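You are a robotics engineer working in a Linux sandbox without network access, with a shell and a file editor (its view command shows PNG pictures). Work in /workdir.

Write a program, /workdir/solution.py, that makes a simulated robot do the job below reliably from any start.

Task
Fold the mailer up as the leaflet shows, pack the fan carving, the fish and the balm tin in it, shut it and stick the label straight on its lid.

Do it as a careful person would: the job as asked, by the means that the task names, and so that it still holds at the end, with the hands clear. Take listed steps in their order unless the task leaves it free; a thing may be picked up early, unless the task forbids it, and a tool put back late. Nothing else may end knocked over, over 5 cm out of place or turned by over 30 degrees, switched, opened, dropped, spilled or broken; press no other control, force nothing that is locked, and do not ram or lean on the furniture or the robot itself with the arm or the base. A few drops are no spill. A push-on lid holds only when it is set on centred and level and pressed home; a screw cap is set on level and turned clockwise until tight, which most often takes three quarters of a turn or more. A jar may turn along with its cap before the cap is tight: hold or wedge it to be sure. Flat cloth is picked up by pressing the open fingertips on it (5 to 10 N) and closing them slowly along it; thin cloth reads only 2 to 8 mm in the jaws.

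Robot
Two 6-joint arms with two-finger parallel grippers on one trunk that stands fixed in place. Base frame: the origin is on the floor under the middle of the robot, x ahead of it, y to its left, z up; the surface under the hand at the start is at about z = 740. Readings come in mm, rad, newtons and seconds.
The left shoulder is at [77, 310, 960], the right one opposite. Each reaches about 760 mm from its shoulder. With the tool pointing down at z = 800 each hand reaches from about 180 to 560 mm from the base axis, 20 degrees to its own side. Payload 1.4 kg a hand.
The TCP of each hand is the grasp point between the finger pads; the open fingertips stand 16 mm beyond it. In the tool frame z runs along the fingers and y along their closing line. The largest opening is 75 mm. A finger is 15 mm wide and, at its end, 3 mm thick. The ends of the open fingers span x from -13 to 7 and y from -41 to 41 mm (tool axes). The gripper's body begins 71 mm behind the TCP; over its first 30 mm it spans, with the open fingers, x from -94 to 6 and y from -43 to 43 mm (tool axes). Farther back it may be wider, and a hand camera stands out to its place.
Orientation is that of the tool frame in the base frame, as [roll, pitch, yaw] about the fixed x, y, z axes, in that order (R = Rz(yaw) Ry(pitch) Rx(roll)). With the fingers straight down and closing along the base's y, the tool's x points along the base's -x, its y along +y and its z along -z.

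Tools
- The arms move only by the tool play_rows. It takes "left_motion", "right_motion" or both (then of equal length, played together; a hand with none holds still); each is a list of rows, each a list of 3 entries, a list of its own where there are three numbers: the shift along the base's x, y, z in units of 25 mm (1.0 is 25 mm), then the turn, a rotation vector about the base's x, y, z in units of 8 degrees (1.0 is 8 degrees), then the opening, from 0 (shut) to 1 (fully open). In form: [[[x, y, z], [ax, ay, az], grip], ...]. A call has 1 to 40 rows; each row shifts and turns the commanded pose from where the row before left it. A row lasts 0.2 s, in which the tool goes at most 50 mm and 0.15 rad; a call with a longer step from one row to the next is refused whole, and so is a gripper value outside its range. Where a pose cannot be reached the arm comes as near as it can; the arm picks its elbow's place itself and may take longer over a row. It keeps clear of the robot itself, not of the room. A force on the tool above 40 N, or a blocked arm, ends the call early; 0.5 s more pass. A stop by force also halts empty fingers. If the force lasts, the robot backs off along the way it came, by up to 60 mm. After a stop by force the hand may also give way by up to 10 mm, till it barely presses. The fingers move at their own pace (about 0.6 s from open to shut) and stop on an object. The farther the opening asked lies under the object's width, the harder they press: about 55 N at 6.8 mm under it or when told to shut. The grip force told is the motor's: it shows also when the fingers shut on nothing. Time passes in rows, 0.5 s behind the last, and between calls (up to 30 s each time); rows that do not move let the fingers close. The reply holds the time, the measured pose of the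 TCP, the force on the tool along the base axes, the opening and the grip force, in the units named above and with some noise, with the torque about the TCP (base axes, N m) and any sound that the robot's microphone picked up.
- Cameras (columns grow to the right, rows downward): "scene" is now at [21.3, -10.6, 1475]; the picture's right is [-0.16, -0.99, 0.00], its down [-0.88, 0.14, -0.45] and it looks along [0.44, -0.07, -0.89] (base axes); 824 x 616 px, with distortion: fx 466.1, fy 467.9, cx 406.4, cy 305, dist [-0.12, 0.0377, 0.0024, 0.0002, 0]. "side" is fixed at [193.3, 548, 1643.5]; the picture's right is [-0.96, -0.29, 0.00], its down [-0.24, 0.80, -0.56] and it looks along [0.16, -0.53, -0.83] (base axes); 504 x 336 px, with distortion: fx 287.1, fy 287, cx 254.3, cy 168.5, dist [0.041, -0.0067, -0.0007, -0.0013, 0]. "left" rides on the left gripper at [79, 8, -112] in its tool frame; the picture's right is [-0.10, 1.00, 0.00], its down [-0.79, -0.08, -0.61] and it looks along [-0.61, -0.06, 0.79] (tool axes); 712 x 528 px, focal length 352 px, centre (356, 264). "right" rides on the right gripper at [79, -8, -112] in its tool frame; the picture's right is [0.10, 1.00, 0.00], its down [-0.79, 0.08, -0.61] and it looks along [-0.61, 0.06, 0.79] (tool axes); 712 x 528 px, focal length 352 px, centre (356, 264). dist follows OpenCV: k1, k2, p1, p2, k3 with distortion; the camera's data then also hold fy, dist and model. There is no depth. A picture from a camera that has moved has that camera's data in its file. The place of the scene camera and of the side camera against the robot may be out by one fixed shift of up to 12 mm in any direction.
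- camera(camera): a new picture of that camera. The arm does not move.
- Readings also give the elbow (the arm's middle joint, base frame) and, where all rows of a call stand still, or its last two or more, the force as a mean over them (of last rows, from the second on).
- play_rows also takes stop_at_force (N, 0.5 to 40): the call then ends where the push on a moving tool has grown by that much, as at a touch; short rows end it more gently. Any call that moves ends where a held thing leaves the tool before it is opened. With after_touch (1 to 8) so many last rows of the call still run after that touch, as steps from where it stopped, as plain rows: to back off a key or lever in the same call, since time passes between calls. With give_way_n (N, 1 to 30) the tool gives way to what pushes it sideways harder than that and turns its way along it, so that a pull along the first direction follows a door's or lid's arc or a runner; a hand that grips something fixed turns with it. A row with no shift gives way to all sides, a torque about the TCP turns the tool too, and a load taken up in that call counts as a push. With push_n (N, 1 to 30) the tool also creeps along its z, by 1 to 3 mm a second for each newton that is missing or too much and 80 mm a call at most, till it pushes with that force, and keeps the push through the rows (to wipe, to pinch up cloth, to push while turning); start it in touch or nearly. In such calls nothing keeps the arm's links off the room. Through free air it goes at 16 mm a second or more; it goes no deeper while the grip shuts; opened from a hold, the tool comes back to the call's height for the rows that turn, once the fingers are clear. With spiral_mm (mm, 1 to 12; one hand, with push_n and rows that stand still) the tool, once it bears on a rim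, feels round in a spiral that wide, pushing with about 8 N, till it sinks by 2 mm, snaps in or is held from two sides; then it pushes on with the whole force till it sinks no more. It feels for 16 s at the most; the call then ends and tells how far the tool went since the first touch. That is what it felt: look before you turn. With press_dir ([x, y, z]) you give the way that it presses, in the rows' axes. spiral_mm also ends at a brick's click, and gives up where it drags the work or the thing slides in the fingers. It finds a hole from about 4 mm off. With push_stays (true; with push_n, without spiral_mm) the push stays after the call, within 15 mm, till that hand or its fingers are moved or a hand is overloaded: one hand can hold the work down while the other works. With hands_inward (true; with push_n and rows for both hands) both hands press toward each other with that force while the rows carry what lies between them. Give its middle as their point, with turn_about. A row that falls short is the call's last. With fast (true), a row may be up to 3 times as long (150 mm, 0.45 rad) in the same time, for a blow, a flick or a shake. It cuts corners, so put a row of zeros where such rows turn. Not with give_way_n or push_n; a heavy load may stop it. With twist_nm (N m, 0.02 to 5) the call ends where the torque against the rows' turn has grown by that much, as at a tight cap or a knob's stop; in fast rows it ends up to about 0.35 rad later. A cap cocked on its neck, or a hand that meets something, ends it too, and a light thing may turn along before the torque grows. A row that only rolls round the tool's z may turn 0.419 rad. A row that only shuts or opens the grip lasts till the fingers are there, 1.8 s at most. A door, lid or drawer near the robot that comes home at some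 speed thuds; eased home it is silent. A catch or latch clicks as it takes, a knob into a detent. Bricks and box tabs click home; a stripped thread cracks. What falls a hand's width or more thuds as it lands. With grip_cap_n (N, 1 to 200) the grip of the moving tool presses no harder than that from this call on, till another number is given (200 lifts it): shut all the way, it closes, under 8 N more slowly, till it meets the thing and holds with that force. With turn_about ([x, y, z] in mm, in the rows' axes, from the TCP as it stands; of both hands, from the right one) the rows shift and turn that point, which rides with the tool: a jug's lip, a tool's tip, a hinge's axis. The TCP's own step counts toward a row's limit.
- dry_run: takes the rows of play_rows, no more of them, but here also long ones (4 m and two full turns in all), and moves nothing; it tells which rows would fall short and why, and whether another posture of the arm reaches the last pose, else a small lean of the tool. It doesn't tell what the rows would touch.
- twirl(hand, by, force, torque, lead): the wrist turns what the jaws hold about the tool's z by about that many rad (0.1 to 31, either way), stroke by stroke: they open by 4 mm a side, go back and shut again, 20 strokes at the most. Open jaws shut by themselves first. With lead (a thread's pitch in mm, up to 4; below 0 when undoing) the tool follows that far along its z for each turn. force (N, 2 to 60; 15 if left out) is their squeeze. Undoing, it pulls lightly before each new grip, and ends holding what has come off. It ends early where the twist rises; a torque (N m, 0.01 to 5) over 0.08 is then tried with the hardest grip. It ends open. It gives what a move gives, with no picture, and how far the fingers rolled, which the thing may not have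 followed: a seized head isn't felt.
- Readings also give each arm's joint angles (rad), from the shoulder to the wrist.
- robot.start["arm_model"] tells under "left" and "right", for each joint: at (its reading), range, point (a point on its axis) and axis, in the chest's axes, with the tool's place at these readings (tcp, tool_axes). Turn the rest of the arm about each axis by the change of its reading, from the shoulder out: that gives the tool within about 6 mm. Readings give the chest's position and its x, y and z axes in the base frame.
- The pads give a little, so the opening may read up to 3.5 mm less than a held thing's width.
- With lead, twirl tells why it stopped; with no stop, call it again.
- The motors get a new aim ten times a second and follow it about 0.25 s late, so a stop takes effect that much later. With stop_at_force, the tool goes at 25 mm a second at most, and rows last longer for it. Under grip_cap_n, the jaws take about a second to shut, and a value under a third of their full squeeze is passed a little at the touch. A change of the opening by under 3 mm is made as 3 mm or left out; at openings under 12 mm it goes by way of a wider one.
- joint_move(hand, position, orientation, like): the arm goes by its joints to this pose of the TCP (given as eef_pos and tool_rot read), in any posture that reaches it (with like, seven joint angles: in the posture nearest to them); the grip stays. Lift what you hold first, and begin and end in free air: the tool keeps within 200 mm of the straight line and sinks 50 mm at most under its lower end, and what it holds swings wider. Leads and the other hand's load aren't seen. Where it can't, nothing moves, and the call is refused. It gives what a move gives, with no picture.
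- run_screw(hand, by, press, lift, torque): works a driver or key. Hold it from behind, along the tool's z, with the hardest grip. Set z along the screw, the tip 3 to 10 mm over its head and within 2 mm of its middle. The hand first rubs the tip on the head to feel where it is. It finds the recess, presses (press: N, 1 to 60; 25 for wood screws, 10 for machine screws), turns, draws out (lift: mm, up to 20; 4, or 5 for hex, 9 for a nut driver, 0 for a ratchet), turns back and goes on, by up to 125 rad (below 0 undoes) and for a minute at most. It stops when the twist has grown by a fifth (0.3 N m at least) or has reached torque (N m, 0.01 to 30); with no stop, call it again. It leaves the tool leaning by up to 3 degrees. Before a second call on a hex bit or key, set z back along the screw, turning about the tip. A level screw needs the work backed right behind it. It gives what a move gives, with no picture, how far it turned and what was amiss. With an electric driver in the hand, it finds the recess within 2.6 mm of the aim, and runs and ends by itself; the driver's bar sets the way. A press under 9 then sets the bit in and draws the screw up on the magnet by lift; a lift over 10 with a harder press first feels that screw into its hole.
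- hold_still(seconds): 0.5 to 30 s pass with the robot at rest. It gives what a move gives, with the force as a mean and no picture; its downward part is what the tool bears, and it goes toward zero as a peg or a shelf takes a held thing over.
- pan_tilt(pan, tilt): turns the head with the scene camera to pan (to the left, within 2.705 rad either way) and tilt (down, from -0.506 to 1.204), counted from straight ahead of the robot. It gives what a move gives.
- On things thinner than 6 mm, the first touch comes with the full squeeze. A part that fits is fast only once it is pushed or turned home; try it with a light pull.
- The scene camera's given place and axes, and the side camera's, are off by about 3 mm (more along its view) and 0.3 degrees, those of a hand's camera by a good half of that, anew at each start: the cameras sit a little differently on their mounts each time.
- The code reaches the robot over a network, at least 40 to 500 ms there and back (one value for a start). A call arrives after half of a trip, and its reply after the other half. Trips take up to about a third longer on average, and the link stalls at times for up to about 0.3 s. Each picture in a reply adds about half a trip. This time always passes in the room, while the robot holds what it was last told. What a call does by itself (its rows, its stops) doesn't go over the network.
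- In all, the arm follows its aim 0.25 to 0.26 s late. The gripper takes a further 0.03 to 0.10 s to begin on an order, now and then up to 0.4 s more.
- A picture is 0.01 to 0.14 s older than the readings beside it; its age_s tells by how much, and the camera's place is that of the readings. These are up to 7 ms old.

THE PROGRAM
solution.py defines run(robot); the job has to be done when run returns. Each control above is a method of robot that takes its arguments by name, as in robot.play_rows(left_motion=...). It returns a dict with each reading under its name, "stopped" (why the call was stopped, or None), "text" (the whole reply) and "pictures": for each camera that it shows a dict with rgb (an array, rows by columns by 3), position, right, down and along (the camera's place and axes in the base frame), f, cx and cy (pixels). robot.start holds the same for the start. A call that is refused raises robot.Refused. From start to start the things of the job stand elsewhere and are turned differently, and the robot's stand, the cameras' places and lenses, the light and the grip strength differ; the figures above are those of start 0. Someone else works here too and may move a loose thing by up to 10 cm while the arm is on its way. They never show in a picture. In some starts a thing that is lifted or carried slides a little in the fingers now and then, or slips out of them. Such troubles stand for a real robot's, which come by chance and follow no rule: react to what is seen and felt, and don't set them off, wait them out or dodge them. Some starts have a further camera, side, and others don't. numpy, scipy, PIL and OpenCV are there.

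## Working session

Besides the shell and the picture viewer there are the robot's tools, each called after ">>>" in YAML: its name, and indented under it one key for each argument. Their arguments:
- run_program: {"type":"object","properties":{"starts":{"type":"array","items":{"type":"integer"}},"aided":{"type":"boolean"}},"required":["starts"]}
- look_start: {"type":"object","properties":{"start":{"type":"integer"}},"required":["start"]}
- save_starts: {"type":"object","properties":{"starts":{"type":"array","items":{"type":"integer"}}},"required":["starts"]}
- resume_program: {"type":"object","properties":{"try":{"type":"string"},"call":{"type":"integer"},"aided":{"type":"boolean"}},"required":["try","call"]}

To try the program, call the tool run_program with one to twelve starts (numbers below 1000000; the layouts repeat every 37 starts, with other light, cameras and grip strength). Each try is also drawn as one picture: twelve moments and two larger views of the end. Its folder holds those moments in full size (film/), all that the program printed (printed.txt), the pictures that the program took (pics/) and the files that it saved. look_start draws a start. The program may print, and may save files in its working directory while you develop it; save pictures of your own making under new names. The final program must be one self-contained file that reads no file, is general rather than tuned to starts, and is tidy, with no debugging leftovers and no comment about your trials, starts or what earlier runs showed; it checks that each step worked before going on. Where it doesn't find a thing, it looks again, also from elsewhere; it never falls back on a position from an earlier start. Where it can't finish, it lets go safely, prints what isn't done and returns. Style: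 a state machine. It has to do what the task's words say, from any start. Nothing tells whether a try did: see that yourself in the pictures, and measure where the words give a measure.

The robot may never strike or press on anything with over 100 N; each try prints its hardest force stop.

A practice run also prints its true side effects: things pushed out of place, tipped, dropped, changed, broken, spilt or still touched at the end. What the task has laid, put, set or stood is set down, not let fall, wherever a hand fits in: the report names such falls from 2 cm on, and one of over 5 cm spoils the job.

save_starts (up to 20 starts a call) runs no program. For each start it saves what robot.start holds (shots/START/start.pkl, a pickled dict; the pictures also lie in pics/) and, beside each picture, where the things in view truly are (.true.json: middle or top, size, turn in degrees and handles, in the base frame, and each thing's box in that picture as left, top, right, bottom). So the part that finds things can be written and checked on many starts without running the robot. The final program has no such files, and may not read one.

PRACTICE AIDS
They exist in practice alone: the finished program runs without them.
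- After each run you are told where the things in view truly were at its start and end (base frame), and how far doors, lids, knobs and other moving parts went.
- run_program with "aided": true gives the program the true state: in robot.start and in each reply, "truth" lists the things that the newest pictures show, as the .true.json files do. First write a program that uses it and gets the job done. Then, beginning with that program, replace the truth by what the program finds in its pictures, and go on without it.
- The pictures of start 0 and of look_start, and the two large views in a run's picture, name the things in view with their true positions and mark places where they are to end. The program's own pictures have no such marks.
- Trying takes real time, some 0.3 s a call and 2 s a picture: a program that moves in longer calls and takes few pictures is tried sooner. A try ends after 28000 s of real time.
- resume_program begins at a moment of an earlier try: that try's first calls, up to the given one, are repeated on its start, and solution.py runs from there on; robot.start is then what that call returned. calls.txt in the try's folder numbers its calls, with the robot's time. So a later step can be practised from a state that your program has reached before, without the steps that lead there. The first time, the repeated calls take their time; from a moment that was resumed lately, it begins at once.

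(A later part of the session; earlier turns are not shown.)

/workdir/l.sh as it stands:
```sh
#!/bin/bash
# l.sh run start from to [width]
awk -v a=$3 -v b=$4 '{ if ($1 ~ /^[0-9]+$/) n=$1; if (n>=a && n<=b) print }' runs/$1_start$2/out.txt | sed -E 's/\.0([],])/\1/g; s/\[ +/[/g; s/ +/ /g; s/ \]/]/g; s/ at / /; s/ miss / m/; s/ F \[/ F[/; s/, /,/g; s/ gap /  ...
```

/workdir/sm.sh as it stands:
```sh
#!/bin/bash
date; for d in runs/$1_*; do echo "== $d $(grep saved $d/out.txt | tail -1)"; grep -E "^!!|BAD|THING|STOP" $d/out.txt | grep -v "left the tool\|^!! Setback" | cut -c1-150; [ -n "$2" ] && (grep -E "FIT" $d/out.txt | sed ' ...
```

```bash
cd /workdir && cat src/b_arm.py
```

```text
# ---------------------------------------------------------------- arms

DOWN = np.diag([-1.0, 1, -1])
FLANGE = np.array([[0, 0, 1.0], [0, 1, 0], [-1, 0, 0]])
WRIST_TO_TCP = np.array([166.3, 0, -44])
FINGERTIP = np.array([-2, 0, 16.0])
FINGERTIP_HALF_WIDTH = 7.5
LOWEST = np.array([-147, -88, -88, -88, -88, -118.0])
HIGHEST = np.array([147, 118, 85, 88, 88, 118.0])
STRETCHED = -55
FRICTION_LAG = np.array([0.06, 0.2, 0.18, 0.55, 0.52, 0.55])
ROWS_LATE = np.array([0, 0, 0, 0.45, 0.45, 0.45])
STIFFNESS = np.radians([350, 350, 400, 30, 22, 20]) * 1000
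WIDEST = 75.0
INNER, MIDDLE, OUTER = 1, 0, -1


class Chain:
    """Kinematics of one arm, with the joint offsets and the base shift that its readings lack."""

    def __init__(self, side):
        self.base = np.array([60, 300.0 * side, 960])
        self.offsets, self.shift, self.tip = np.zeros(6), np.zeros(3), FINGERTIP.copy()

    def links(self, joints):
        """Joint places, joint axes, TCP and tool axes as the robot reckons them."""
        place, axes, places, spins = self.base, np.eye(3), [], []
        reaches = (0, 0, 0), (20, 0, 0), (0, 0, 264), (245, 0, 60), (74, 0, 0), (0, 0, 0)
        for reach, axis, angle in zip(reaches, (2, 1, 1, 1, 2, 0), joints):
            place = place + axes @ reach
            places.append(place)
            spins.append(axes[:, axis])
            axes = axes @ turn(np.eye(3)[axis] * angle)
        return np.array(places), np.array(spins), place + axes @ WRIST_TO_TCP, axes @ FLANGE

    def solve(self, tcp, axes):
        """Joint angles for a TCP pose as the robot reckons it."""
        last = axes @ FLANGE.T
        wrist = tcp - last @ WRIST_TO_TCP - self.base
        swing = np.arctan2(wrist[1], wrist[0])
        m = turn([0, 0, -np.degrees(swing)]) @ last
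        dip = (np.arctan2(-m[2, 0], m[0, 0]) + 2) % (2 * np.pi) - 2
        out, up = np.hypot(*wrist[:2]) - 20 - 74 * np.cos(dip), wrist[2] + 74 * np.sin(dip)
        upper, fore = 264, np.hypot(245, 60)
        bend = np.arccos(np.clip((out**2 + up**2 - upper**2 - fore**2) / (2 * upper * fore), -1, 1))
        shoulder = np.arctan2(out, up) - np.arctan2(fore * np.sin(bend), upper + fore * np.cos(bend))
        elbow = bend - np.arctan2(245, 60)
        return np.degrees([swing, shoulder, elbow, dip - shoulder - elbow,
                           np.arcsin(np.clip(m[1, 0], -1, 1)), np.arctan2(-m[1, 2], m[1, 1])])

    def true_tcp(self, joints):
        tcp, axes = self.links(joints + self.offsets)[2:]
        return tcp + self.shift, axes

    def joints_for(self, tip, axes):
        return self.solve(tip - axes @ self.tip - self.shift, axes) - self.offsets

    def leaned(self, joints, angle):
        """Joints that keep the fingertips where they are, with the wrist tipped away from the trunk."""
        tcp, axes = self.true_tcp(joints)
        return self.joints_for(tcp + axes @ self.tip, turn([0, angle, 0]) @ axes)

    def give(self, joints, force):
        """How far the soft joints yield when the fingertips push with a force."""
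        places, spins, tcp, axes = self.links(joints)
        return np.cross(spins, tcp + axes @ self.tip - places) @ force / STIFFNESS


def rows_for(plans, lean):
    """The rows that play the steps of one hand or of both."""
    rows = {hand.name + '_motion': [] for hand in plans}
    for strides in zip(*[hand.strides(steps, lean) for hand, steps in plans.items()]):
        parts = 1 + int(max(max(np.linalg.norm(shift) / 49, np.linalg.norm(spin) / 8.4) for shift, spin, _ in strides))
        for own, (shift, spin, grip) in zip(rows.values(), strides):
            own += [[list(shift / parts / 25), list(spin / parts / 8), grip]] * parts
    return rows


class Hand:
    """One arm, moved by stances. A stance is given in a frame, alike for both hands:

    u, w, z  the working point; w counts toward the hand's own side
    finger   which point that is: the INNER or OUTER finger's tip, or the MIDDLE between them
    heading  turn from +u toward the other hand's side
    roll     lean of the fingers toward the inner finger
    pitch    lean of the fingers toward the heading
    gap      opening
    push     force (u, w, z) that the working point is to exert
    """

    KEYS = 'u', 'w', 'z', 'finger', 'heading', 'roll', 'pitch', 'gap', 'push'
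    PLAIN = dict(finger=MIDDLE, heading=0, roll=0, pitch=0, gap=0, push=np.zeros(3))

    def __init__(self, robot, name, reply):
        self.robot, self.name = robot, name
        self.side = 1 if name == 'left' else -1
        self.mirror = np.array([1, self.side, 1])
        self.chain = Chain(self.side)
        self.frame, self.stance, self.other, self.clicks = Frame(), None, None, 0
        self.parked = self.laden = self.has_label = self.surveyed = False
        self.take(reply)
        self.rest_here()
        self.asked_gap, self.asked_force = min(self.gap, WIDEST), np.zeros(3)

    def take(self, reply):
        """Note the readings of a reply."""
        self.reply = reply
        self.tcp = np.array(reply[self.name + '_eef_pos'], float)
        self.axes = Rotation.from_euler('xyz', reply[self.name + '_tool_rot']).as_matrix()
        self.joints = self.chain.solve(self.tcp, self.axes)
        self.gap, self.squeeze = reply[self.name + '_finger_gap'], reply[self.name + '_finger_force']
        self.force = np.array(reply[self.name + '_wrist_force'], float)

    def rest_here(self):
        """Take the reading for the robot's command, till a flight through free air shows how far off that is."""
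        self.command, self.wanted, self.lead, self.unsure = (self.tcp, self.axes), self.joints, np.zeros(6), True

    def to_finger(self, axes, finger, gap):
        """From the middle of the fingertips to the working point, at the height of its lower corner."""
        return axes[:, 1] * -self.side * finger * gap / 2 - [0, 0, FINGERTIP_HALF_WIDTH * abs(axes[2, 0])]

    def joints_at(self, frame, stance):
        """Joints for a stance; the tool leans away from it where a joint would meet its limit."""
        axes = (frame.axes @ turn([0, 0, -self.side * stance['heading']])
                @ turn([-self.side * stance['roll'], 0, 0]) @ turn([0, -stance['pitch'], 0]) @ DOWN)
        point = frame.world(self.mirror * [stance['u'], stance['w'], stance['z']])
        low, high = LOWEST + 3 - np.minimum(self.chain.offsets, 0), HIGHEST - 3 - np.maximum(self.chain.offsets, 0)
        for _ in range(80):
            joints = self.chain.joints_for(point - self.to_finger(axes, stance['finger'], stance['gap']), axes)
            excess = (joints - np.clip(joints, low, high))[3:]
            excess[0] += np.clip(0.2 * (np.clip(joints[2], STRETCHED, high[2]) - joints[2]), -2, 2)
            if np.abs(excess).max() < 0.05:
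                break
            axes = turn(-0.7 * excess @ self.chain.links(joints)[1][3:]) @ axes
        return joints

    def step(self, frame, stance):
        return self.joints_at(frame, stance), stance['gap'], frame.axes @ (self.mirror * stance['push'])

    def where(self):
        """Where the working point has got to, as (u, w, z)."""
        tcp, axes = self.chain.true_tcp(self.joints)
        point = tcp + axes @ self.chain.tip + self.to_finger(axes, self.stance['finger'], self.gap)
        return self.frame.local(point) * self.mirror

    def miss(self):
        return self.where() - [self.stance[key] for key in 'uwz']

    def strides(self, steps, lean):
        """Shift, turn and grip for each (joints, gap, force) step, leading by friction, lateness and give."""
        if lean:
            steps = [(self.chain.leaned(joints, lean), gap, force) for joints, gap, force in steps]
        for (joints, self.asked_gap, self.asked_force), (coming, _, _) in zip(steps, steps[1:] + steps[-1:]):
            self.lead = np.clip(self.lead + 8 * (joints - self.wanted), -FRICTION_LAG, FRICTION_LAG)
            self.wanted, self.parked = joints, False
            led = joints + self.lead + ROWS_LATE * (coming - joints) + self.chain.give(joints, self.asked_force)
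            old, self.command = self.command, self.chain.links(np.clip(led, LOWEST + 0.5, HIGHEST - 0.5))[2:]
            yield (self.command[0] - old[0], turn_of(self.command[1] @ old[1].T),
                   float(np.clip(self.asked_gap / WIDEST, 0, 1)))

    def can_play(self, plans, lean=0):
        rows = rows_for({copy(hand): steps for hand, steps in plans.items()}, lean)
        return 'short by' not in self.robot.dry_run(**rows)['text']

    def reaches(self, **change):
        return self.can_play({self: [self.step(self.frame, {**self.stance, **change})]})

    def play(self, steps, other_steps=(), **options):
        """Run steps, with as many of the other hand if given; the wrists lean away from the trunk if they must."""
        other = self.other
        while steps:
            plans = {hand: own[:30] for hand, own in ((self, steps), (other, other_steps)) if own}
            lean = next((lean for lean in (0, 3, 6, 10, 15) if self.can_play(plans, lean)), None)
            if lean is None:
                raise Failed(f'a move is out of the {self.name} arm\'s reach')
            reply = self.robot.play_rows(**rows_for(plans, lean), **options)
            self.clicks += (reply.get('heard') or '').count('click')
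            stop, done = reply['stopped'], 30
            for hand in self, other:
                hand.take(reply)
                if stop:
                    hand.rest_here()
            if stop:
                # A flap that parts from the fingers stops a call just as a lost load does.
                if 'left the tool' not in stop or any(hand.laden and hand.name + ' hand' in stop
                                                      for hand in (self, other)):
                    raise Failed(stop)
                done = min(int(re.search(r'row (\d+)|$', stop)[1] or 1), len(steps) - 1)
                if other.asked_force.any() and not other_steps:
                    other.play([(other.joints, other.asked_gap, other.asked_force * share) for share in (0.3, 0.6, 1)])
            steps, other_steps = steps[done:], other_steps[done:]

    def sweep(self, changes, speed=25, settle=0, **options):
        """Go straight from stance to stance, each given by what changes; speed in mm a row."""
        steps, old = [], self.stance
        for change in changes:
            new = {**old, **change}
            way = np.linalg.norm([new[key] - old[key] for key in 'uwz'])
            swing = np.linalg.norm([new[key] - old[key] for key in ('heading', 'roll', 'pitch')])
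            jaws = abs(new['gap'] * new['finger'] - old['gap'] * old['finger'])
            count = int(np.ceil(max(max(way, 3 * swing) / change.get('speed', speed), swing / 7, jaws / 12, 1)))
            for share in np.arange(1, count + 1) / count:
                stance = {key: np.multiply(old[key], 1 - share) + np.multiply(new[key], share)
                          for key in self.KEYS}
                steps.append(self.step(self.frame, stance))
            old = new
        self.play(steps + steps[-1:] * settle, **options)
        self.stance = {key: old[key] for key in self.KEYS}

    def go(self, speed=25, settle=0, **change):
        self.sweep([change], speed, settle)

    def fly(self, frame, **stance):
        """Go by the joints, through free air, to a stance in a frame."""
        stance = {**self.PLAIN, **stance}
        start, way = self.wanted, self.joints_at(frame, stance) - self.wanted
        count = int(np.abs(way * [1.6, 1.6, 1.6, 1, 1, 1]).max() / 7) + 1
        shares = np.r_[np.arange(1, count), count - 0.3, count] / count
        self.play([(start + way * share, stance['gap'], np.zeros(3)) for share in shares])
        self.frame, self.stance = frame, stance
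        if self.unsure and np.linalg.norm(self.tcp - self.chain.links(self.wanted)[2]) > 3.5:
            self.command = self.chain.links(self.joints + self.lead)[2:]
            self.go(settle=1)
        self.unsure = False

    def refer(self, frame):
        """Give the present stance in another frame."""
        point = self.frame.world(self.mirror * [self.stance[key] for key in 'uwz'])
        u, w, _ = frame.local(point) * self.mirror
        heading = self.stance['heading'] + self.side * ((frame.yaw - self.frame.yaw + 180) % 360 - 180)
        self.frame, self.stance = frame, dict(self.stance, u=u, w=w, heading=heading)

    def carry(self, frame, both=False, speed=12):
        """Keep the stance, or those of both hands, while its frame moves to another place."""
        count = int(np.linalg.norm([*(frame.origin - self.frame.origin), 3 * (frame.yaw - self.frame.yaw)]) / speed) + 1
        frames = [self.frame.toward(frame, share) for share in np.arange(1, count + 1) / count]
        hands = (self, self.other)[:1 + both]
        self.play(*[[hand.step(each, hand.stance) for each in frames] for hand in hands])
        for hand in hands:
            hand.frame = frame

    def park(self):
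        if not self.parked:
            self.fly(Frame(), u=300, w=450, z=180, heading=-20, gap=self.asked_gap)
            self.parked = True

    def take_stance(self):
        """Make the pose that the hand has got to its stance."""
        angles = Rotation.from_matrix(self.chain.true_tcp(self.joints)[1] @ DOWN).as_euler('ZXY', degrees=True)
        heading, roll, pitch = -angles * [self.side, self.side, 1]
        self.frame, self.stance = Frame(), dict(self.PLAIN, heading=heading, roll=roll, pitch=pitch, gap=self.gap)
        self.stance.update(zip('uwz', self.where()))

    def look(self):
        """A picture of the hand's camera, placed where it truly is."""
        view = View(self.robot.camera(camera=self.name)['pictures'][self.name])
        view.mount = self.axes.T @ (view.place - self.tcp), self.axes.T @ view.axes
        view.joints = self.joints
        self.place_view(view)
        return view

    def place_view(self, view):
        tcp, axes = self.chain.true_tcp(view.joints)
        view.place, view.axes = tcp + axes @ view.mount[0], axes @ view.mount[1]
```

```bash
cd /workdir && ./sm.sh 086; cat f.sh; cat ps.py; cat st.py
```

```text
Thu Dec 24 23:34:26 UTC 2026
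== runs/086_start10 == saved 897 -> None t1008
   THING fan carving [ 12.  -39.4] yaw 72.9 tilt 0 [743.0, 759.0] 
   THING fish [ 5.  10.7] yaw 89.9 tilt 0 [743.0, 760.0] 
   THING balm tin [ 2.  49.7] yaw -0.1 tilt 0 [743.0, 759.0] 
   THING label [ -1.3 -19.8] yaw -0.2 tilt 2 [812.0, 816.0] 
!! The mailer is packed, shut and labelled.
== runs/086_start11 == saved 593 -> recover t740
282 FIT left inner=32/24 BADFIT;
427 LOC 392 4 1 moved [16.2  1.7] err [15.7 -1.1 -0. ] [23, 23] BADLOC
428 FIT front=57/91 BADFIT;
449 LOC 398 4 -1 moved [6.3 0.6] err [25.   0.3 -1.3] [22, 18] BADLOC
450 FIT front=50/91 BADFIT;
471 LOC 402 1 -1 moved [ 4.  -3.2] err [29.  -0.5 -0.2] [21, 21] BADLOC
472 FIT front=46/89 BADFIT;
493 LOC 371 9 -1 moved [-30.5   7.2] err [-0.4  6.8  0. ] [21, 26] BADLOC
512 LOC 369 4 0 moved [-3.3  0.7] err [ 0.8 -1.  -1.7] [26, 27] BADLOC
  STOP 520 stopped in row 4 (left hand): the force on the tool passed its limit at 42 N (the readings are from after the stop); the commanded pose is 
542 FIT left outer=48/50?; left inner=78/68 BADFIT;
561 LOC 393 -27 1 moved [0.  0.5] err [-1.3 -4.6  1.3] [20, 20] BADLOC
574 LOC 374 -6 0 moved [0. 0.] err [-19.6  80.6   0.1] [9, 18] BADLOC
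!! too many
== runs/086_start14 == saved 649 -> recover t947
125 FIT right inner=26/9 BADFIT;
225 FIT left inner=34/28 BADFIT;
  STOP 249 stopped in row 9 (left hand): the force on the tool passed its limit at 40 N (the readings are from after the stop); the commanded pose is 
431 LOC 376 -4 0 moved [-2.   1.2] err [ 2.4 -3.2 -1.2] [41] BADLOC
!! too many
== runs/086_start45 == saved 831 -> None t1140
   THING fan carving [ 13.2 -38.1] yaw 71.1 tilt 0 [743.0, 759.0] 
   THING fish [ 6.9 12. ] yaw 90.1 tilt 0 [743.0, 760.0] 
   THING balm tin [-1.5 50.2] yaw 0.1 tilt 0 [743.0, 759.0] 
   THING label [ -2.7 -19.3] yaw 0.2 tilt 2 [812.0, 816.0] 
!! The mailer is packed, shut and labelled.
== runs/086_start49 == saved 885 -> None t994
   THING fan carving [  6.  -39.6] yaw 72.8 tilt 0 [743.0, 759.0] 
   THING fish [ 5.6 11.4] yaw 89.8 tilt 0 [743.0, 760.0] 
   THING balm tin [ 1.3 52.3] yaw -0.2 tilt 0 [743.0, 759.0] 
   THING label [ -1.3 -21.2] yaw 1.1 tilt 2 [813.0, 816.0] 
!! The mailer is packed, shut and labelled.
== runs/086_start52 == saved 863 -> None t1095
166 FIT right inner=38/30 BADFIT;
   THING fan carving [  4.9 -35.7] yaw 72.3 tilt 0 [743.0, 759.0] 
   THING fish [ 0.9 11.2] yaw 84.3 tilt 0 [743.0, 760.0] 
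   THING balm tin [ 3.1 51.3] yaw -0.7 tilt 0 [743.0, 759.0] 
   THING label [ -4.6 -21.2] yaw 0.4 tilt 2 [812.0, 816.0] 
!! The mailer is packed, shut and labelled.
== runs/086_start53 == saved 914 -> recover t1209
425 LOC 382 3 1 moved [10.   2.7] err [10.1 -1.3 -1.1] [24, 27] BADLOC
431 LOC 378 3 2 moved [-4.7 -0.1] err [ 6.2 -1.6 -0.5] [30, 30] BADLOC
431 FIT front=63/90 BADFIT;
508 LOC 401 3 -1 moved [17.6  5. ] err [16.8 -4.8 -3.1] [23, 21] BADLOC
509 FIT front=75/89 BADFIT;
530 LOC 411 0 0 moved [10.  -2.1] err [28.2 -6.1 -0.7] [20, 19] BADLOC
531 FIT front=46/89 BADFIT;
552 LOC 410 -1 0 moved [-1.1 -1.7] err [28.6 -5.3  0.4] [22, 22] BADLOC
553 FIT front=46/88 BADFIT;
574 LOC 408 1 -0 moved [-1.6  2.5] err [27.6 -1.8 -0.4] [23, 23] BADLOC
575 FIT front=46/88 BADFIT;
615 LOC 375 4 1 moved [-4.   1.5] err [ 0.2 -1.9 -2.1] [28, 28] BADLOC
  STOP 690 stopped in row 2 (left hand): the force on the tool passed its limit at 42 N (the readings are from after the stop); the commanded pose is 
712 FIT left outer=50/51; left inner=90/71 BADFIT;
755 LOC 385 -7 2 moved [ 6.7 -5.3] err [ 4.2 -6.5  2.7] [30, 30] BADLOC
774 LOC 385 -7 2 moved [0. 0.] err [ -1.3 -25.6   5.8] [11, 15] BADLOC
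914 LOC 411 6 -7 moved [11.2 -1.7] err [ 9.8 -1.9  0.7] [25, 20] BADLOC
!! too many
== runs/086_start57 == saved 898 -> None t971
420 LOC 380 -154 1 moved [ 0.2 -0.5] err [ 0.5 -4.5 -1. ] [47] BADLOC
   THING fan carving [  3.9 -34.7] yaw 71.5 tilt 0 [743.0, 759.0] 
   THING fish [ 6.6 11.3] yaw 90.5 tilt 0 [743.0, 760.0] 
   THING balm tin [ 3.4 51.3] yaw -0.5 tilt 0 [743.0, 759.0] 
   THING label [ -2.9 -19.3] yaw 0.9 tilt 2 [813.0, 816.0] 
!! The mailer is packed, shut and labelled.
== runs/086_start60 == saved 921 -> None t904
   THING fan carving [  3.3 -39.3] yaw 71.7 tilt 0 [743.0, 759.0] 
   THING fish [ 1.7 11.7] yaw 86.7 tilt 0 [743.0, 760.0] 
   THING balm tin [ 4.3 51.7] yaw -11.3 tilt 0 [743.0, 759.0] 
   THING label [ -1.  -22.9] yaw 0.0 tilt 2 [813.0, 816.0] 
!! The mailer is packed, shut and labelled.
== runs/086_start61 == saved 862 -> None t954
269 FIT left inner=38/29 BADFIT;
   THING fan carving [  6.  -39.4] yaw 72.6 tilt 0 [743.0, 759.0] 
   THING fish [2.  9.7] yaw 87.6 tilt 0 [743.0, 760.0] 
   THING balm tin [ 3.  50.7] yaw -0.4 tilt 0 [743.0, 759.0] 
   THING label [ -8.3 -19.1] yaw 0.4 tilt 2 [812.0, 816.0] 
!! The mailer is packed, shut and labelled.
== runs/086_start67 == saved 967 -> recover t1122
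430 LOC 374 9 2 moved [-3.8  1.5] err [ 1.7 -2.7 -1.7] [42] BADLOC
  STOP 499 stopped in row 15 (left hand): the force on the tool passed its limit at 41 N (the readings are from after the stop); the commanded pose is
518 FIT left outer=54/51; left inner=90/74 BADFIT;
547 LOC 391 4 0 moved [12.8  0.3] err [ 3.8 -2.4  0. ] [37] BADLOC
561 LOC 393 5 -1 moved [ 5.7 -0.2] err [ 3.7 -2.8  0.5] [35] BADLOC
582 LOC 394 12 -2 moved [-0.7 -6.7] err [-0.4 -6.4 -1.8] [23, 23] BADLOC
657 FIT left outer=12/14?; left inner=90/73 BADFIT;
821 FIT left outer=12/13; left inner=96/74 BADFIT;
967 LOC 382 13 2 moved [-4.4  4.7] err [-0.5  6.5 -0.5] [25, 18] BADLOC
!! too many
== runs/086_start70 == saved 957 -> None t972
413 FIT front=48/89 BADFIT;
509 LOC 386 -84 2 moved [-6.3 -0.8] err [ 0.  -4.1 -1.1] [50] BADLOC
   THING fan carving [ -2.7 -38. ] yaw 71.8 tilt 0 [743.0, 759.0] 
   THING fish [ 0.5 11.1] yaw 87.8 tilt 0 [743.0, 760.0] 
   THING balm tin [ 0.9 51.1] yaw -0.2 tilt 0 [743.0, 759.0] 
   THING label [ -4.2 -17.3] yaw -0.9 tilt 2 [813.0, 816.0] 
!! The mailer is packed, shut and labelled.
#!/bin/bash
# f.sh run start from to [drop-regex] [width]
./l.sh $1 $2 $3 $4 300 | sed -E "s/ (${5:-XX})=[-0-9]+//g; s/ t[0-9]+ / /; /SEE/! s/\.[0-9]?//g" | cut -c1-${6:-135}
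#!/usr/bin/env python3
import glob,re,sys
for d in sorted(sum((glob.glob(f'runs/{a}') for a in sys.argv[1:]),[])):
    try: L=open(d+'/out.txt').read().split('\n')
    except: continue
    s='';on=False
    for l in L:
        m=re.match(r'(\d+) (squeeze_side|press_side|lock_side)\*? ([lr])',l)
        if m:
            S=m[3].upper();g=lambda p:(re.search(p,l) or [0,'?'])[1]
            at=[float(x) for x in g(r'at \[(.*?)\]').split()];F=[float(x) for x in g(r'F \[(.*?)\]').split()]
            if m[2]=='squeeze_side': s+='\n%s %s yaw%s q[%.0f %.0f] t%s'%(d[5:].replace('_start','/'),S,int(float(g(r'\] (-[\d.]+) \d+'))+90),at[1],at[2],g(S+r't=(\d+)'));on=True;n=0
            elif m[2]=='press_side':
                n+=1
                if n==1: s+=' sq%.0f'%float(g(r'sq (\S+)'))
                elif F[2]>19 or n==2: s+=' (%.0f,%.0f,F%.0f,s%.0f)t%s'%(at[1],at[2],F[2],float(g(r'sq (\S+)')),g(S+r't=(\d+)')) if n==2 else ' F%.0f t%s'%(F[2],g(S+r't=(\d+)'))
            elif on: s+=' ->t%s'%g(S+r't=(\d+)');on=False
        elif 'SOUND' in l and 'click' in l and on: s+=' C'
    print(s.strip('\n'))
#!/usr/bin/env python3
# st.py run start side a b : stance angles and joints per call
import sys
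exec(open('/workdir/dev/data.py').read())
run,st,side,a,b=sys.argv[1:6];d=f'runs/{run}_start{st}'
log=pickle.load(open(d+'/log.pkl','rb'));rec=[r for m,k,r in log if k=='loc'][-1]
for m,k,r in log:
    if k=='play_rows' and int(a)<=m<=int(b):
        h=Hand(None,side,r);h.chain.__dict__.update(rec['hands'][side=='right']['chain']);h.take_stance();s=h.stance
        print(m,'xyz %.0f %.0f %.0f'%(s['u'],s['w']*h.side,s['z']),'h%.0f r%.0f p%.0f g%.0f'%(s['heading'],s['roll'],s['pitch'],s['gap']),'J',np.rint(h.joints).astype(int),'F',np.rint(h.force).astype(int),'M',r[side+'_moment'])
```

```bash
cd /workdir && ./ps.py '086_*' | cut -c1-260
```

```text
086/10 L yaw0 q[96 24] t57 sq5 (98,13,F29,s5)t74 F29 t79 C F31 t80 F29 t86 F32 t88 F31 t89 ->t88
086/10 R yaw1 q[93 25] t56 sq6 (97,12,F27,s4)t77 C F28 t80 F31 t82 F33 t85 F32 t88 ->t88

086/14 L yaw-1 q[95 25] t56 sq5 (97,14,F30,s5)t68 F34 t70 F31 t70 F36 t71 F34 t71 F31 t79 C F31 t82 F34 t84 F32 t87 ->t87
086/45 L yaw2 q[95 25] t56 sq6 (98,13,F26,s5)t69 F26 t73 F25 t76 F26 t79 C F26 t80 F32 t81 F33 t84 F32 t86 ->t86
086/45 R yaw1 q[93 25] t56 sq7 (96,14,F27,s4)t69 F28 t75 C F29 t81 F31 t84 F32 t86 F36 t91 F36 t91 ->t90
086/49 L yaw2 q[95 24] t56 sq5 (98,12,F28,s4)t68 F27 t70 F27 t74 F29 t78 C F32 t80 F29 t80 F34 t81 F34 t82 ->t82
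086/49 R yaw2 q[93 25] t57 sq6 (96,14,F27,s4)t75 F27 t78 C F30 t81 F31 t82 F34 t90 F33 t90 ->t89
086/52 L yaw-1 q[95 24] t56 sq6 (98,13,F28,s6)t76 C F29 t80 F31 t82 F30 t89 F31 t90 F33 t90 F34 t90 ->t89
086/52 R yaw1 q[94 25] t56 sq6 (96,15,F28,s6)t74 C F27 t80 F32 t82 F32 t84 ->t84
086/53 L yaw-1 q[91 32] t53 sq11 (88,18,F25,s7)t41 F25 t42 F26 t42 F28 t43 F30 t43 F33 t44 F33 t44 F32 t44 F34 t45 F34 t45 F35 t45 F34 t45 F35 t46 F35 t46 F35 t46 F32 t50 F37 t51 F38 t53 F38 t54 ->t47
086/53 L yaw-6 q[83 67] t34
086/53 L yaw-6 q[83 67] t34
086/53 L yaw-6 q[83 67] t34 ->t39
086/53 L yaw-6 q[95 27] t38
086/53 L yaw-6 q[95 27] t38
086/53 L yaw-6 q[95 27] t38 ->t?
086/53 L yaw-8 q[95 27] t28
086/53 L yaw-8 q[95 27] t28
086/53 L yaw-8 q[95 27] t28 ->t26
086/57 L yaw0 q[94 27] t57 sq6 (97,13,F26,s5)t72 F26 t80 F27 t80 F27 t80 F29 t80 F32 t80 F34 t81 F34 t83 F33 t84 F33 t86 F32 t87 F36 t90 F37 t90 F37 t90 F36 t90 F36 t90 F36 t90 F37 t90 F36 t90 ->t89
086/57 R yaw1 q[95 24] t56 sq6 C (97,14,F28,s5)t80 F31 t81 F31 t81 F32 t83 F34 t87 F34 t88 ->t88
086/60 L yaw1 q[95 24] t57 sq6 C (98,12,F28,s6)t81 F30 t81 F31 t85 F32 t88 F31 t90 ->t89
086/60 R yaw2 q[93 24] t57 sq5 C (96,13,F27,s5)t80 F28 t81 F31 t84 F31 t91 F36 t91 F36 t91 ->t90
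086/61 L yaw1 q[96 23] t56 sq6 (98,12,F27,s5)t78 C F28 t80 F28 t80 F31 t83 F33 t86 F32 t87 ->t87
086/61 R yaw2 q[94 24] t56 sq5 (97,13,F27,s5)t77 C F27 t80 F32 t81 F30 t89 F34 t91 F34 t91 ->t90
086/67 L yaw1 q[96 24] t56 sq7 (100,14,F28,s5)t71 F31 t71 F34 t72 F34 t72 F32 t72 F33 t72 F33 t72 F33 t72 F32 t72 F32 t72 F32 t72 F34 t73 F34 t73 F34 t73 F33 t73 F32 t73 F33 t73 F33 t73 F32 t74 ->t61
086/67 L yaw-3 q[92 26] t39
086/67 L yaw-3 q[92 26] t39
086/67 L yaw-3 q[92 26] t39 ->t?
086/67 L yaw-4 q[93 24] t18
086/67 L yaw-4 q[93 24] t18
086/67 L yaw-4 q[93 24] t18 ->t18
086/67 L yaw-4 q[93 25] t17
086/67 L yaw-4 q[93 25] t17
086/67 L yaw-4 q[93 25] t17 ->t17
086/67 L yaw1 q[94 26] t18
086/67 L yaw1 q[94 26] t18
086/67 L yaw1 q[94 26] t18 ->t18
086/67 L yaw1 q[93 26] t18
086/67 L yaw1 q[93 26] t18
086/67 L yaw1 q[93 26] t18 ->t18
086/67 L yaw-2 q[95 24] t18
086/67 L yaw-2 q[95 24] t18
086/67 L yaw-2 q[95 24] t18 ->t18
086/67 L yaw1 q[94 27] t18
086/67 L yaw1 q[94 27] t18
086/67 L yaw1 q[94 27] t18 ->t18
086/67 L yaw-1 q[95 25] t17
086/67 L yaw-1 q[95 25] t17
086/67 L yaw-1 q[95 25] t17 ->t17
086/67 L yaw1 q[91 26] t17
086/67 L yaw1 q[92 26] t17
086/67 L yaw1 q[92 26] t17 ->t17
086/70 L yaw0 q[96 23] t56 sq5 (98,12,F27,s4)t64 F27 t68 F28 t69 F30 t69 F34 t70 F33 t70 F34 t70 F34 t70 F33 t70 C F31 t80 ->t79
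086/70 R yaw1 q[94 25] t57 sq6 C (97,13,F35,s4)t91 F34 t91 F21 t91 ->t91
```

```bash
cd /workdir && ./f.sh 086 11 408 522 'Ro|Rt|Ri' 170 | tail -130
```

```text
408 pin_front_ear r [35 91 36] m[3 -3 3] F[-0 -1 18] p56 g1 | [373,3,742] -89 0 B=86 F=90 Lbe=89 Lfe=88 Rbe=91 Rfe=88
410 pin_ears r [52 93 45] m[6 -1 2] F[-1 -2 0] p34 g1 | [372,1,742] -91 0 B=63 F=89 Lbe=89 Lfe=88 Rbe=90 Rfe=89
412 pin_front_ear r [37 96 37] m[5 0 4] F[-7 -4 18] p50 g1 | [372,2,742] -91 0 B=81 F=89 Lbe=89 Lfe=88 Rbe=89 Rfe=89
414 pin_front_ear r [35 96 36] m[4 -0 4] F[-5 -2 17] p54 g1 | [373,2,742] -90 0 B=84 F=88 Lbe=89 Lfe=88 Rbe=90 Rfe=89
416 pin_front_ear r [34 96 36] m[3 -0 3] F[-5 -1 15] p57 g1 | [373,2,742] -90 0 B=87 F=88 Lbe=89 Lfe=88 Rbe=90 Rfe=89
418 pin_front_ear r [34 96 35] m[2 0 3] F[-4 -1 14] p58 g1 | [374,2,742] -90 0 B=88 F=88 Lbe=89 Lfe=88 Rbe=89 Rfe=89
420 pin_front_ear r [32 96 34] m[1 -0 2] F[-2 -0 21] p60 g1 | [374,2,742] -90 0 B=90 F=88 Lbe=89 Lfe=88 Rbe=89 Rfe=88
422 pin_front_ear r [34 94 37] m[3 -2 5] F[-5 -4 25] p62 g2 | [373,3,742] -90 1 B=88 F=90 Lbe=89 Lfe=88 Rbe=89 Rfe=88
 NEAR 424 right table 10 step 0/2 cam
424 pin_front_ear r [36 93 41] m[4 -2 9] F[-5 -5 27] p65 g2 | [373,3,744] -89 2 B=85 F=91 Lbe=89 Lfe=88 Rbe=89 Rfe=88
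426 pin_ears l [-59 61 38] m[0 1 -1] F[1 -1 -1] p2 g24 | [373,4,743] -89 2 B=85 F=91 Lbe=89 Lfe=88 Rbe=89 Rfe=88
427 LOC 392 4 1 moved [16 1] err [15 -1 -0] [23,23] BADLOC
428 FIT front=57/91 BADFIT;
430 pin_ears l [-59 61 38] m[0 1 -1] F[-1 -0 -0] p2 g2 | [373,4,744] -89 2 B=85 F=91 Lbe=89 Lfe=88 Rbe=89 Rfe=89
432 pin_ears r [56 94 46] m[10 -1 4] F[-0 -2 1] p34 g1 | [367,0,742] -91 0 B=55 F=90 Lbe=89 Lfe=88 Rbe=89 Rfe=89
434 pin_front_ear r [40 96 40] m[8 2 7] F[-8 -0 22] p51 g1 | [367,1,742] -91 0 B=72 F=90 Lbe=89 Lfe=88 Rbe=93 Rfe=89
436 pin_front_ear r [39 95 40] m[7 2 7] F[-7 -2 20] p55 g1 | [369,1,742] -91 0 B=76 F=89 Lbe=89 Lfe=88 Rbe=94 Rfe=89
438 pin_front_ear r [37 95 39] m[5 2 7] F[-7 -3 19] p58 g1 | [369,1,742] -91 0 B=79 F=89 Lbe=89 Lfe=88 Rbe=94 Rfe=89
440 pin_front_ear r [36 95 39] m[5 2 7] F[-5 -0 18] p60 g1 | [370,1,742] -91 0 B=80 F=89 Lbe=89 Lfe=88 Rbe=94 Rfe=89
442 pin_front_ear r [36 95 39] m[5 1 7] F[-4 -0 17] p62 g1 | [371,1,742] -91 0 B=82 F=89 Lbe=89 Lfe=88 Rbe=94 Rfe=89
444 pin_front_ear r [36 92 39] m[4 -1 7] F[-1 -0 23] p63 g1 | [371,2,742] -90 0 B=81 F=90 Lbe=89 Lfe=88 Rbe=94 Rfe=89
 NEAR 446 right table 10 step 0/2 cam
446 pin_front_ear r [37 92 42] m[5 -1 10] F[-2 -3 27] p66 g2 | [370,3,743] -90 1 B=79 F=91 Lbe=89 Lfe=88 Rbe=94 Rfe=89
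448 pin_ears l [-60 61 38] m[-1 1 -1] F[-3 2 0] p1 g24 | [370,3,742] -90 1 B=79 F=91 Lbe=89 Lfe=88 Rbe=94 Rfe=89
449 LOC 398 4 -1 moved [6 0] err [25 0 -1] [22,18] BADLOC
450 FIT front=50/91 BADFIT;
452 pin_ears l [-61 61 39] m[-1 1 -1] F[-0 -1 0] p1 g2 | [370,3,743] -90 1 B=79 F=91 Lbe=89 Lfe=88 Rbe=94 Rfe=89
454 pin_ears r [58 95 47] m[12 1 4] F[0 -2 -0] p35 g1 | [365,0,742] -93 1 B=47 F=91 Lbe=89 Lfe=88 Rbe=92 Rfe=90
456 pin_front_ear r [42 97 43] m[10 2 10] F[-4 -3 21] p52 g1 | [366,0,742] -92 0 B=66 F=90 Lbe=89 Lfe=88 Rbe=90 Rfe=90
458 pin_front_ear r [41 97 42] m[10 2 10] F[-6 -2 20] p56 g1 | [367,1,742] -92 0 B=70 F=90 Lbe=89 Lfe=88 Rbe=91 Rfe=90
460 pin_front_ear r [40 97 42] m[9 2 10] F[-6 -2 19] p58 g1 | [367,1,742] -92 0 B=72 F=90 Lbe=89 Lfe=88 Rbe=91 Rfe=90
462 pin_front_ear r [39 97 42] m[8 2 10] F[-6 -2 18] p60 g1 | [368,1,742] -91 0 B=74 F=90 Lbe=89 Lfe=88 Rbe=91 Rfe=90
464 pin_front_ear r [39 97 42] m[7 2 10] F[-6 -2 19] p62 g1 | [369,1,742] -91 0 B=76 F=89 Lbe=89 Lfe=88 Rbe=91 Rfe=90
466 pin_front_ear r [38 97 41] m[6 1 10] F[-2 -2 14] p64 g1 | [369,1,742] -91 0 B=78 F=89 Lbe=89 Lfe=88 Rbe=91 Rfe=90
 NEAR 468 right table 10 step 0/2 cam
 NEAR 468 right card 8 step 0/2 finger right front ear
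468 pin_front_ear r [37 97 41] m[5 1 10] F[-2 -0 19] p66 g1 | [370,1,742] -91 0 B=79 F=89 Lbe=89 Lfe=88 Rbe=91 Rfe=89
470 pin_ears l [-59 60 39] m[-0 0 -0] F[2 -1 -0] p1 g24 | [370,1,742] -91 0 B=79 F=89 Lbe=89 Lfe=88 Rbe=90 Rfe=89
471 LOC 402 1 -1 moved [4 -3] err [29 -0 -0] [21,21] BADLOC
472 FIT front=46/89 BADFIT;
474 pin_ears l [-60 60 39] m[-0 0 -0] F[3 -1 1] p1 g2 | [370,1,741] -91 0 B=79 F=89 Lbe=89 Lfe=88 Rbe=90 Rfe=89
476 pin_ears r [60 95 48] m[14 0 6] F[0 -2 -0] p36 g1 | [366,0,743] -92 1 B=48 F=91 Lbe=89 Lfe=88 Rbe=90 Rfe=89
478 pin_front_ear r [42 98 43] m[10 4 10] F[-6 -2 21] p52 g1 | [365,0,742] -92 0 B=66 F=90 Lbe=89 Lfe=88 Rbe=92 Rfe=89
480 pin_front_ear r [40 98 42] m[9 4 10] F[-6 -1 21] p56 g2 | [366,0,742] -92 0 B=69 F=90 Lbe=89 Lfe=88 Rbe=93 Rfe=89
482 pin_front_ear r [40 97 42] m[8 3 10] F[-5 -2 19] p59 g2 | [367,0,742] -92 0 B=72 F=89 Lbe=89 Lfe=88 Rbe=93 Rfe=89
484 pin_front_ear r [39 97 42] m[7 3 10] F[-6 -1 19] p61 g2 | [367,0,742] -92 0 B=74 F=89 Lbe=89 Lfe=88 Rbe=93 Rfe=89
486 pin_front_ear r [38 97 42] m[6 3 10] F[-4 -1 17] p62 g2 | [368,0,742] -92 0 B=76 F=89 Lbe=89 Lfe=88 Rbe=93 Rfe=89
488 pin_front_ear r [37 97 42] m[5 3 10] F[-6 -1 19] p64 g2 | [369,0,742] -91 0 B=78 F=89 Lbe=89 Lfe=88 Rbe=93 Rfe=89
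 NEAR 490 right table 10 step 0/2 cam
490 pin_front_ear r [37 95 42] m[6 1 10] F[-2 -1 22] p66 g2 | [369,1,742] -91 0 B=78 F=90 Lbe=89 Lfe=88 Rbe=93 Rfe=88
492 pin_ears l [-59 59 40] m[0 -0 0] F[-1 0 1] p1 g24 | [369,1,742] -91 0 B=78 F=90 Lbe=89 Lfe=88 Rbe=93 Rfe=88
493 LOC 371 9 -1 moved [-30 7] err [-0 6 0] [21,26] BADLOC
494 FIT front=90/90;
496 pin_ears l [-59 60 40] m[0 0 0] F[-0 -0 1] p1 g40 | [369,1,742] -91 0 B=78 F=90 Lbe=89 Lfe=88 Rbe=93 Rfe=88
498 pin_ears l [-59 150 129] m[-0 0 -1] F[3 -2 0] p1 g0 | [369,1,742] -91 0 B=78 F=90 Lfe=88 Rbe=93 Rfe=88
499 LOC 372 3 -1 moved [0 -5] err [0 1 0] [27,27] 
499 FIT front=92/90;
== saved 499 -> lock_left_side t556
501 lift_side* l [-15 275 113] m[-0 1 -1] F[-5 -2 -0] p14 g70 | [369,1,742] -91 0 B=78 F=90 Li=24 Rbe=93 Rfe=88
 NEAR 503 left tray 9 step 8/14 finger
503 lift_side l [-14 205 39] m[0 1 -1] F[2 1 -3] p14 g70 | [369,1,742] -91 0 B=78 Lfe=88 Li=34 Lo=7 Lt=7 Rbe=93 Rfe=88
505 lift_side l [-14 200 42] m[0 -3 1] F[-2 -3 1] p14 g1 | [369,1,742] -91 0 B=78 Lfe=88 Li=37 Lo=8 Lt=8 Rbe=93 Rfe=89
507 lift_side l [-18 106 121] m[-3 5 -2] F[-1 5 -1] p28 g2 | [365,4,746] -88 2 B=78 Lfe=88 Li=22 Lo=74 Lt=4 Rbe=95 Rfe=96
509 lift_side l [-17 106 122] m[-2 4 -1] F[-1 3 0] p28 g40 | [365,4,745] -88 2 B=78 Lfe=88 Li=29 Lo=63 Lt=5 Rbe=95 Rfe=96
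511 lift_side l [-16 239 146] m[-1 4 -3] F[-1 -0 1] p31 g40 | [365,4,745] -88 2 B=77 F=90 Li=25 Rbe=95 Rfe=96
512 LOC 369 4 0 moved [-3 0] err [0 -1 -1] [26,27] BADLOC
512 FIT left outer=32/63?;
514 roll_side* l [-5 239 153] m[-0 2 -1] F[-1 -1 1] p22 g30 | [365,4,745] -88 2 B=77 F=90 Li=25 Rbe=95 Rfe=95
516 roll_side l [2 65 103] m[-2 1 0] F[0 2 3] p44 g60 | [365,4,745] -88 2 B=77 Lbe=91 Lfe=91 Li=50 Lo=90 Lt=15 Rbe=95 Rfe=95
 NEAR 518 left card 8 step 21/24 finger left inner
518 roll_side l [26 56 54] m[21 -11 21] F[-15 8 30] p49 g40 | [373,0,741] -93 0 Lbe=97 Lfe=113 Li=120 Lo=91 Lt=-2 Rbe=92 Rfe=87
 STOP 520 stopped in row 4 (left hand): the force on the tool passed its limit 42 N (the readings are from after the stop); the commanded pose is now the measured one
520 lock_side l [36 63 55] m[31 -5 23] F[-2 2 7] p50 g29 | [377,-3,742] -95 0 Lbe=90 Lfe=94 Li=126 Lo=90 Lt=11 Rbe=91 Rfe=84
!! Setback in lock_left_side: stopped in row 4 (left hand): the force on the tool passed its limit 42 N (the readings are from after the stop); the commanded pose is now 
== saved 520 -> recover t600
522 let_go l [403 77 53] m[-0 -4 -1] F[0 0 2] p49 g45 | [377,-3,742] -95 0 Lbe=89 Lfe=94 Li=117 Lo=88 Lt=10 Rbe=91 Rfe=84
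```

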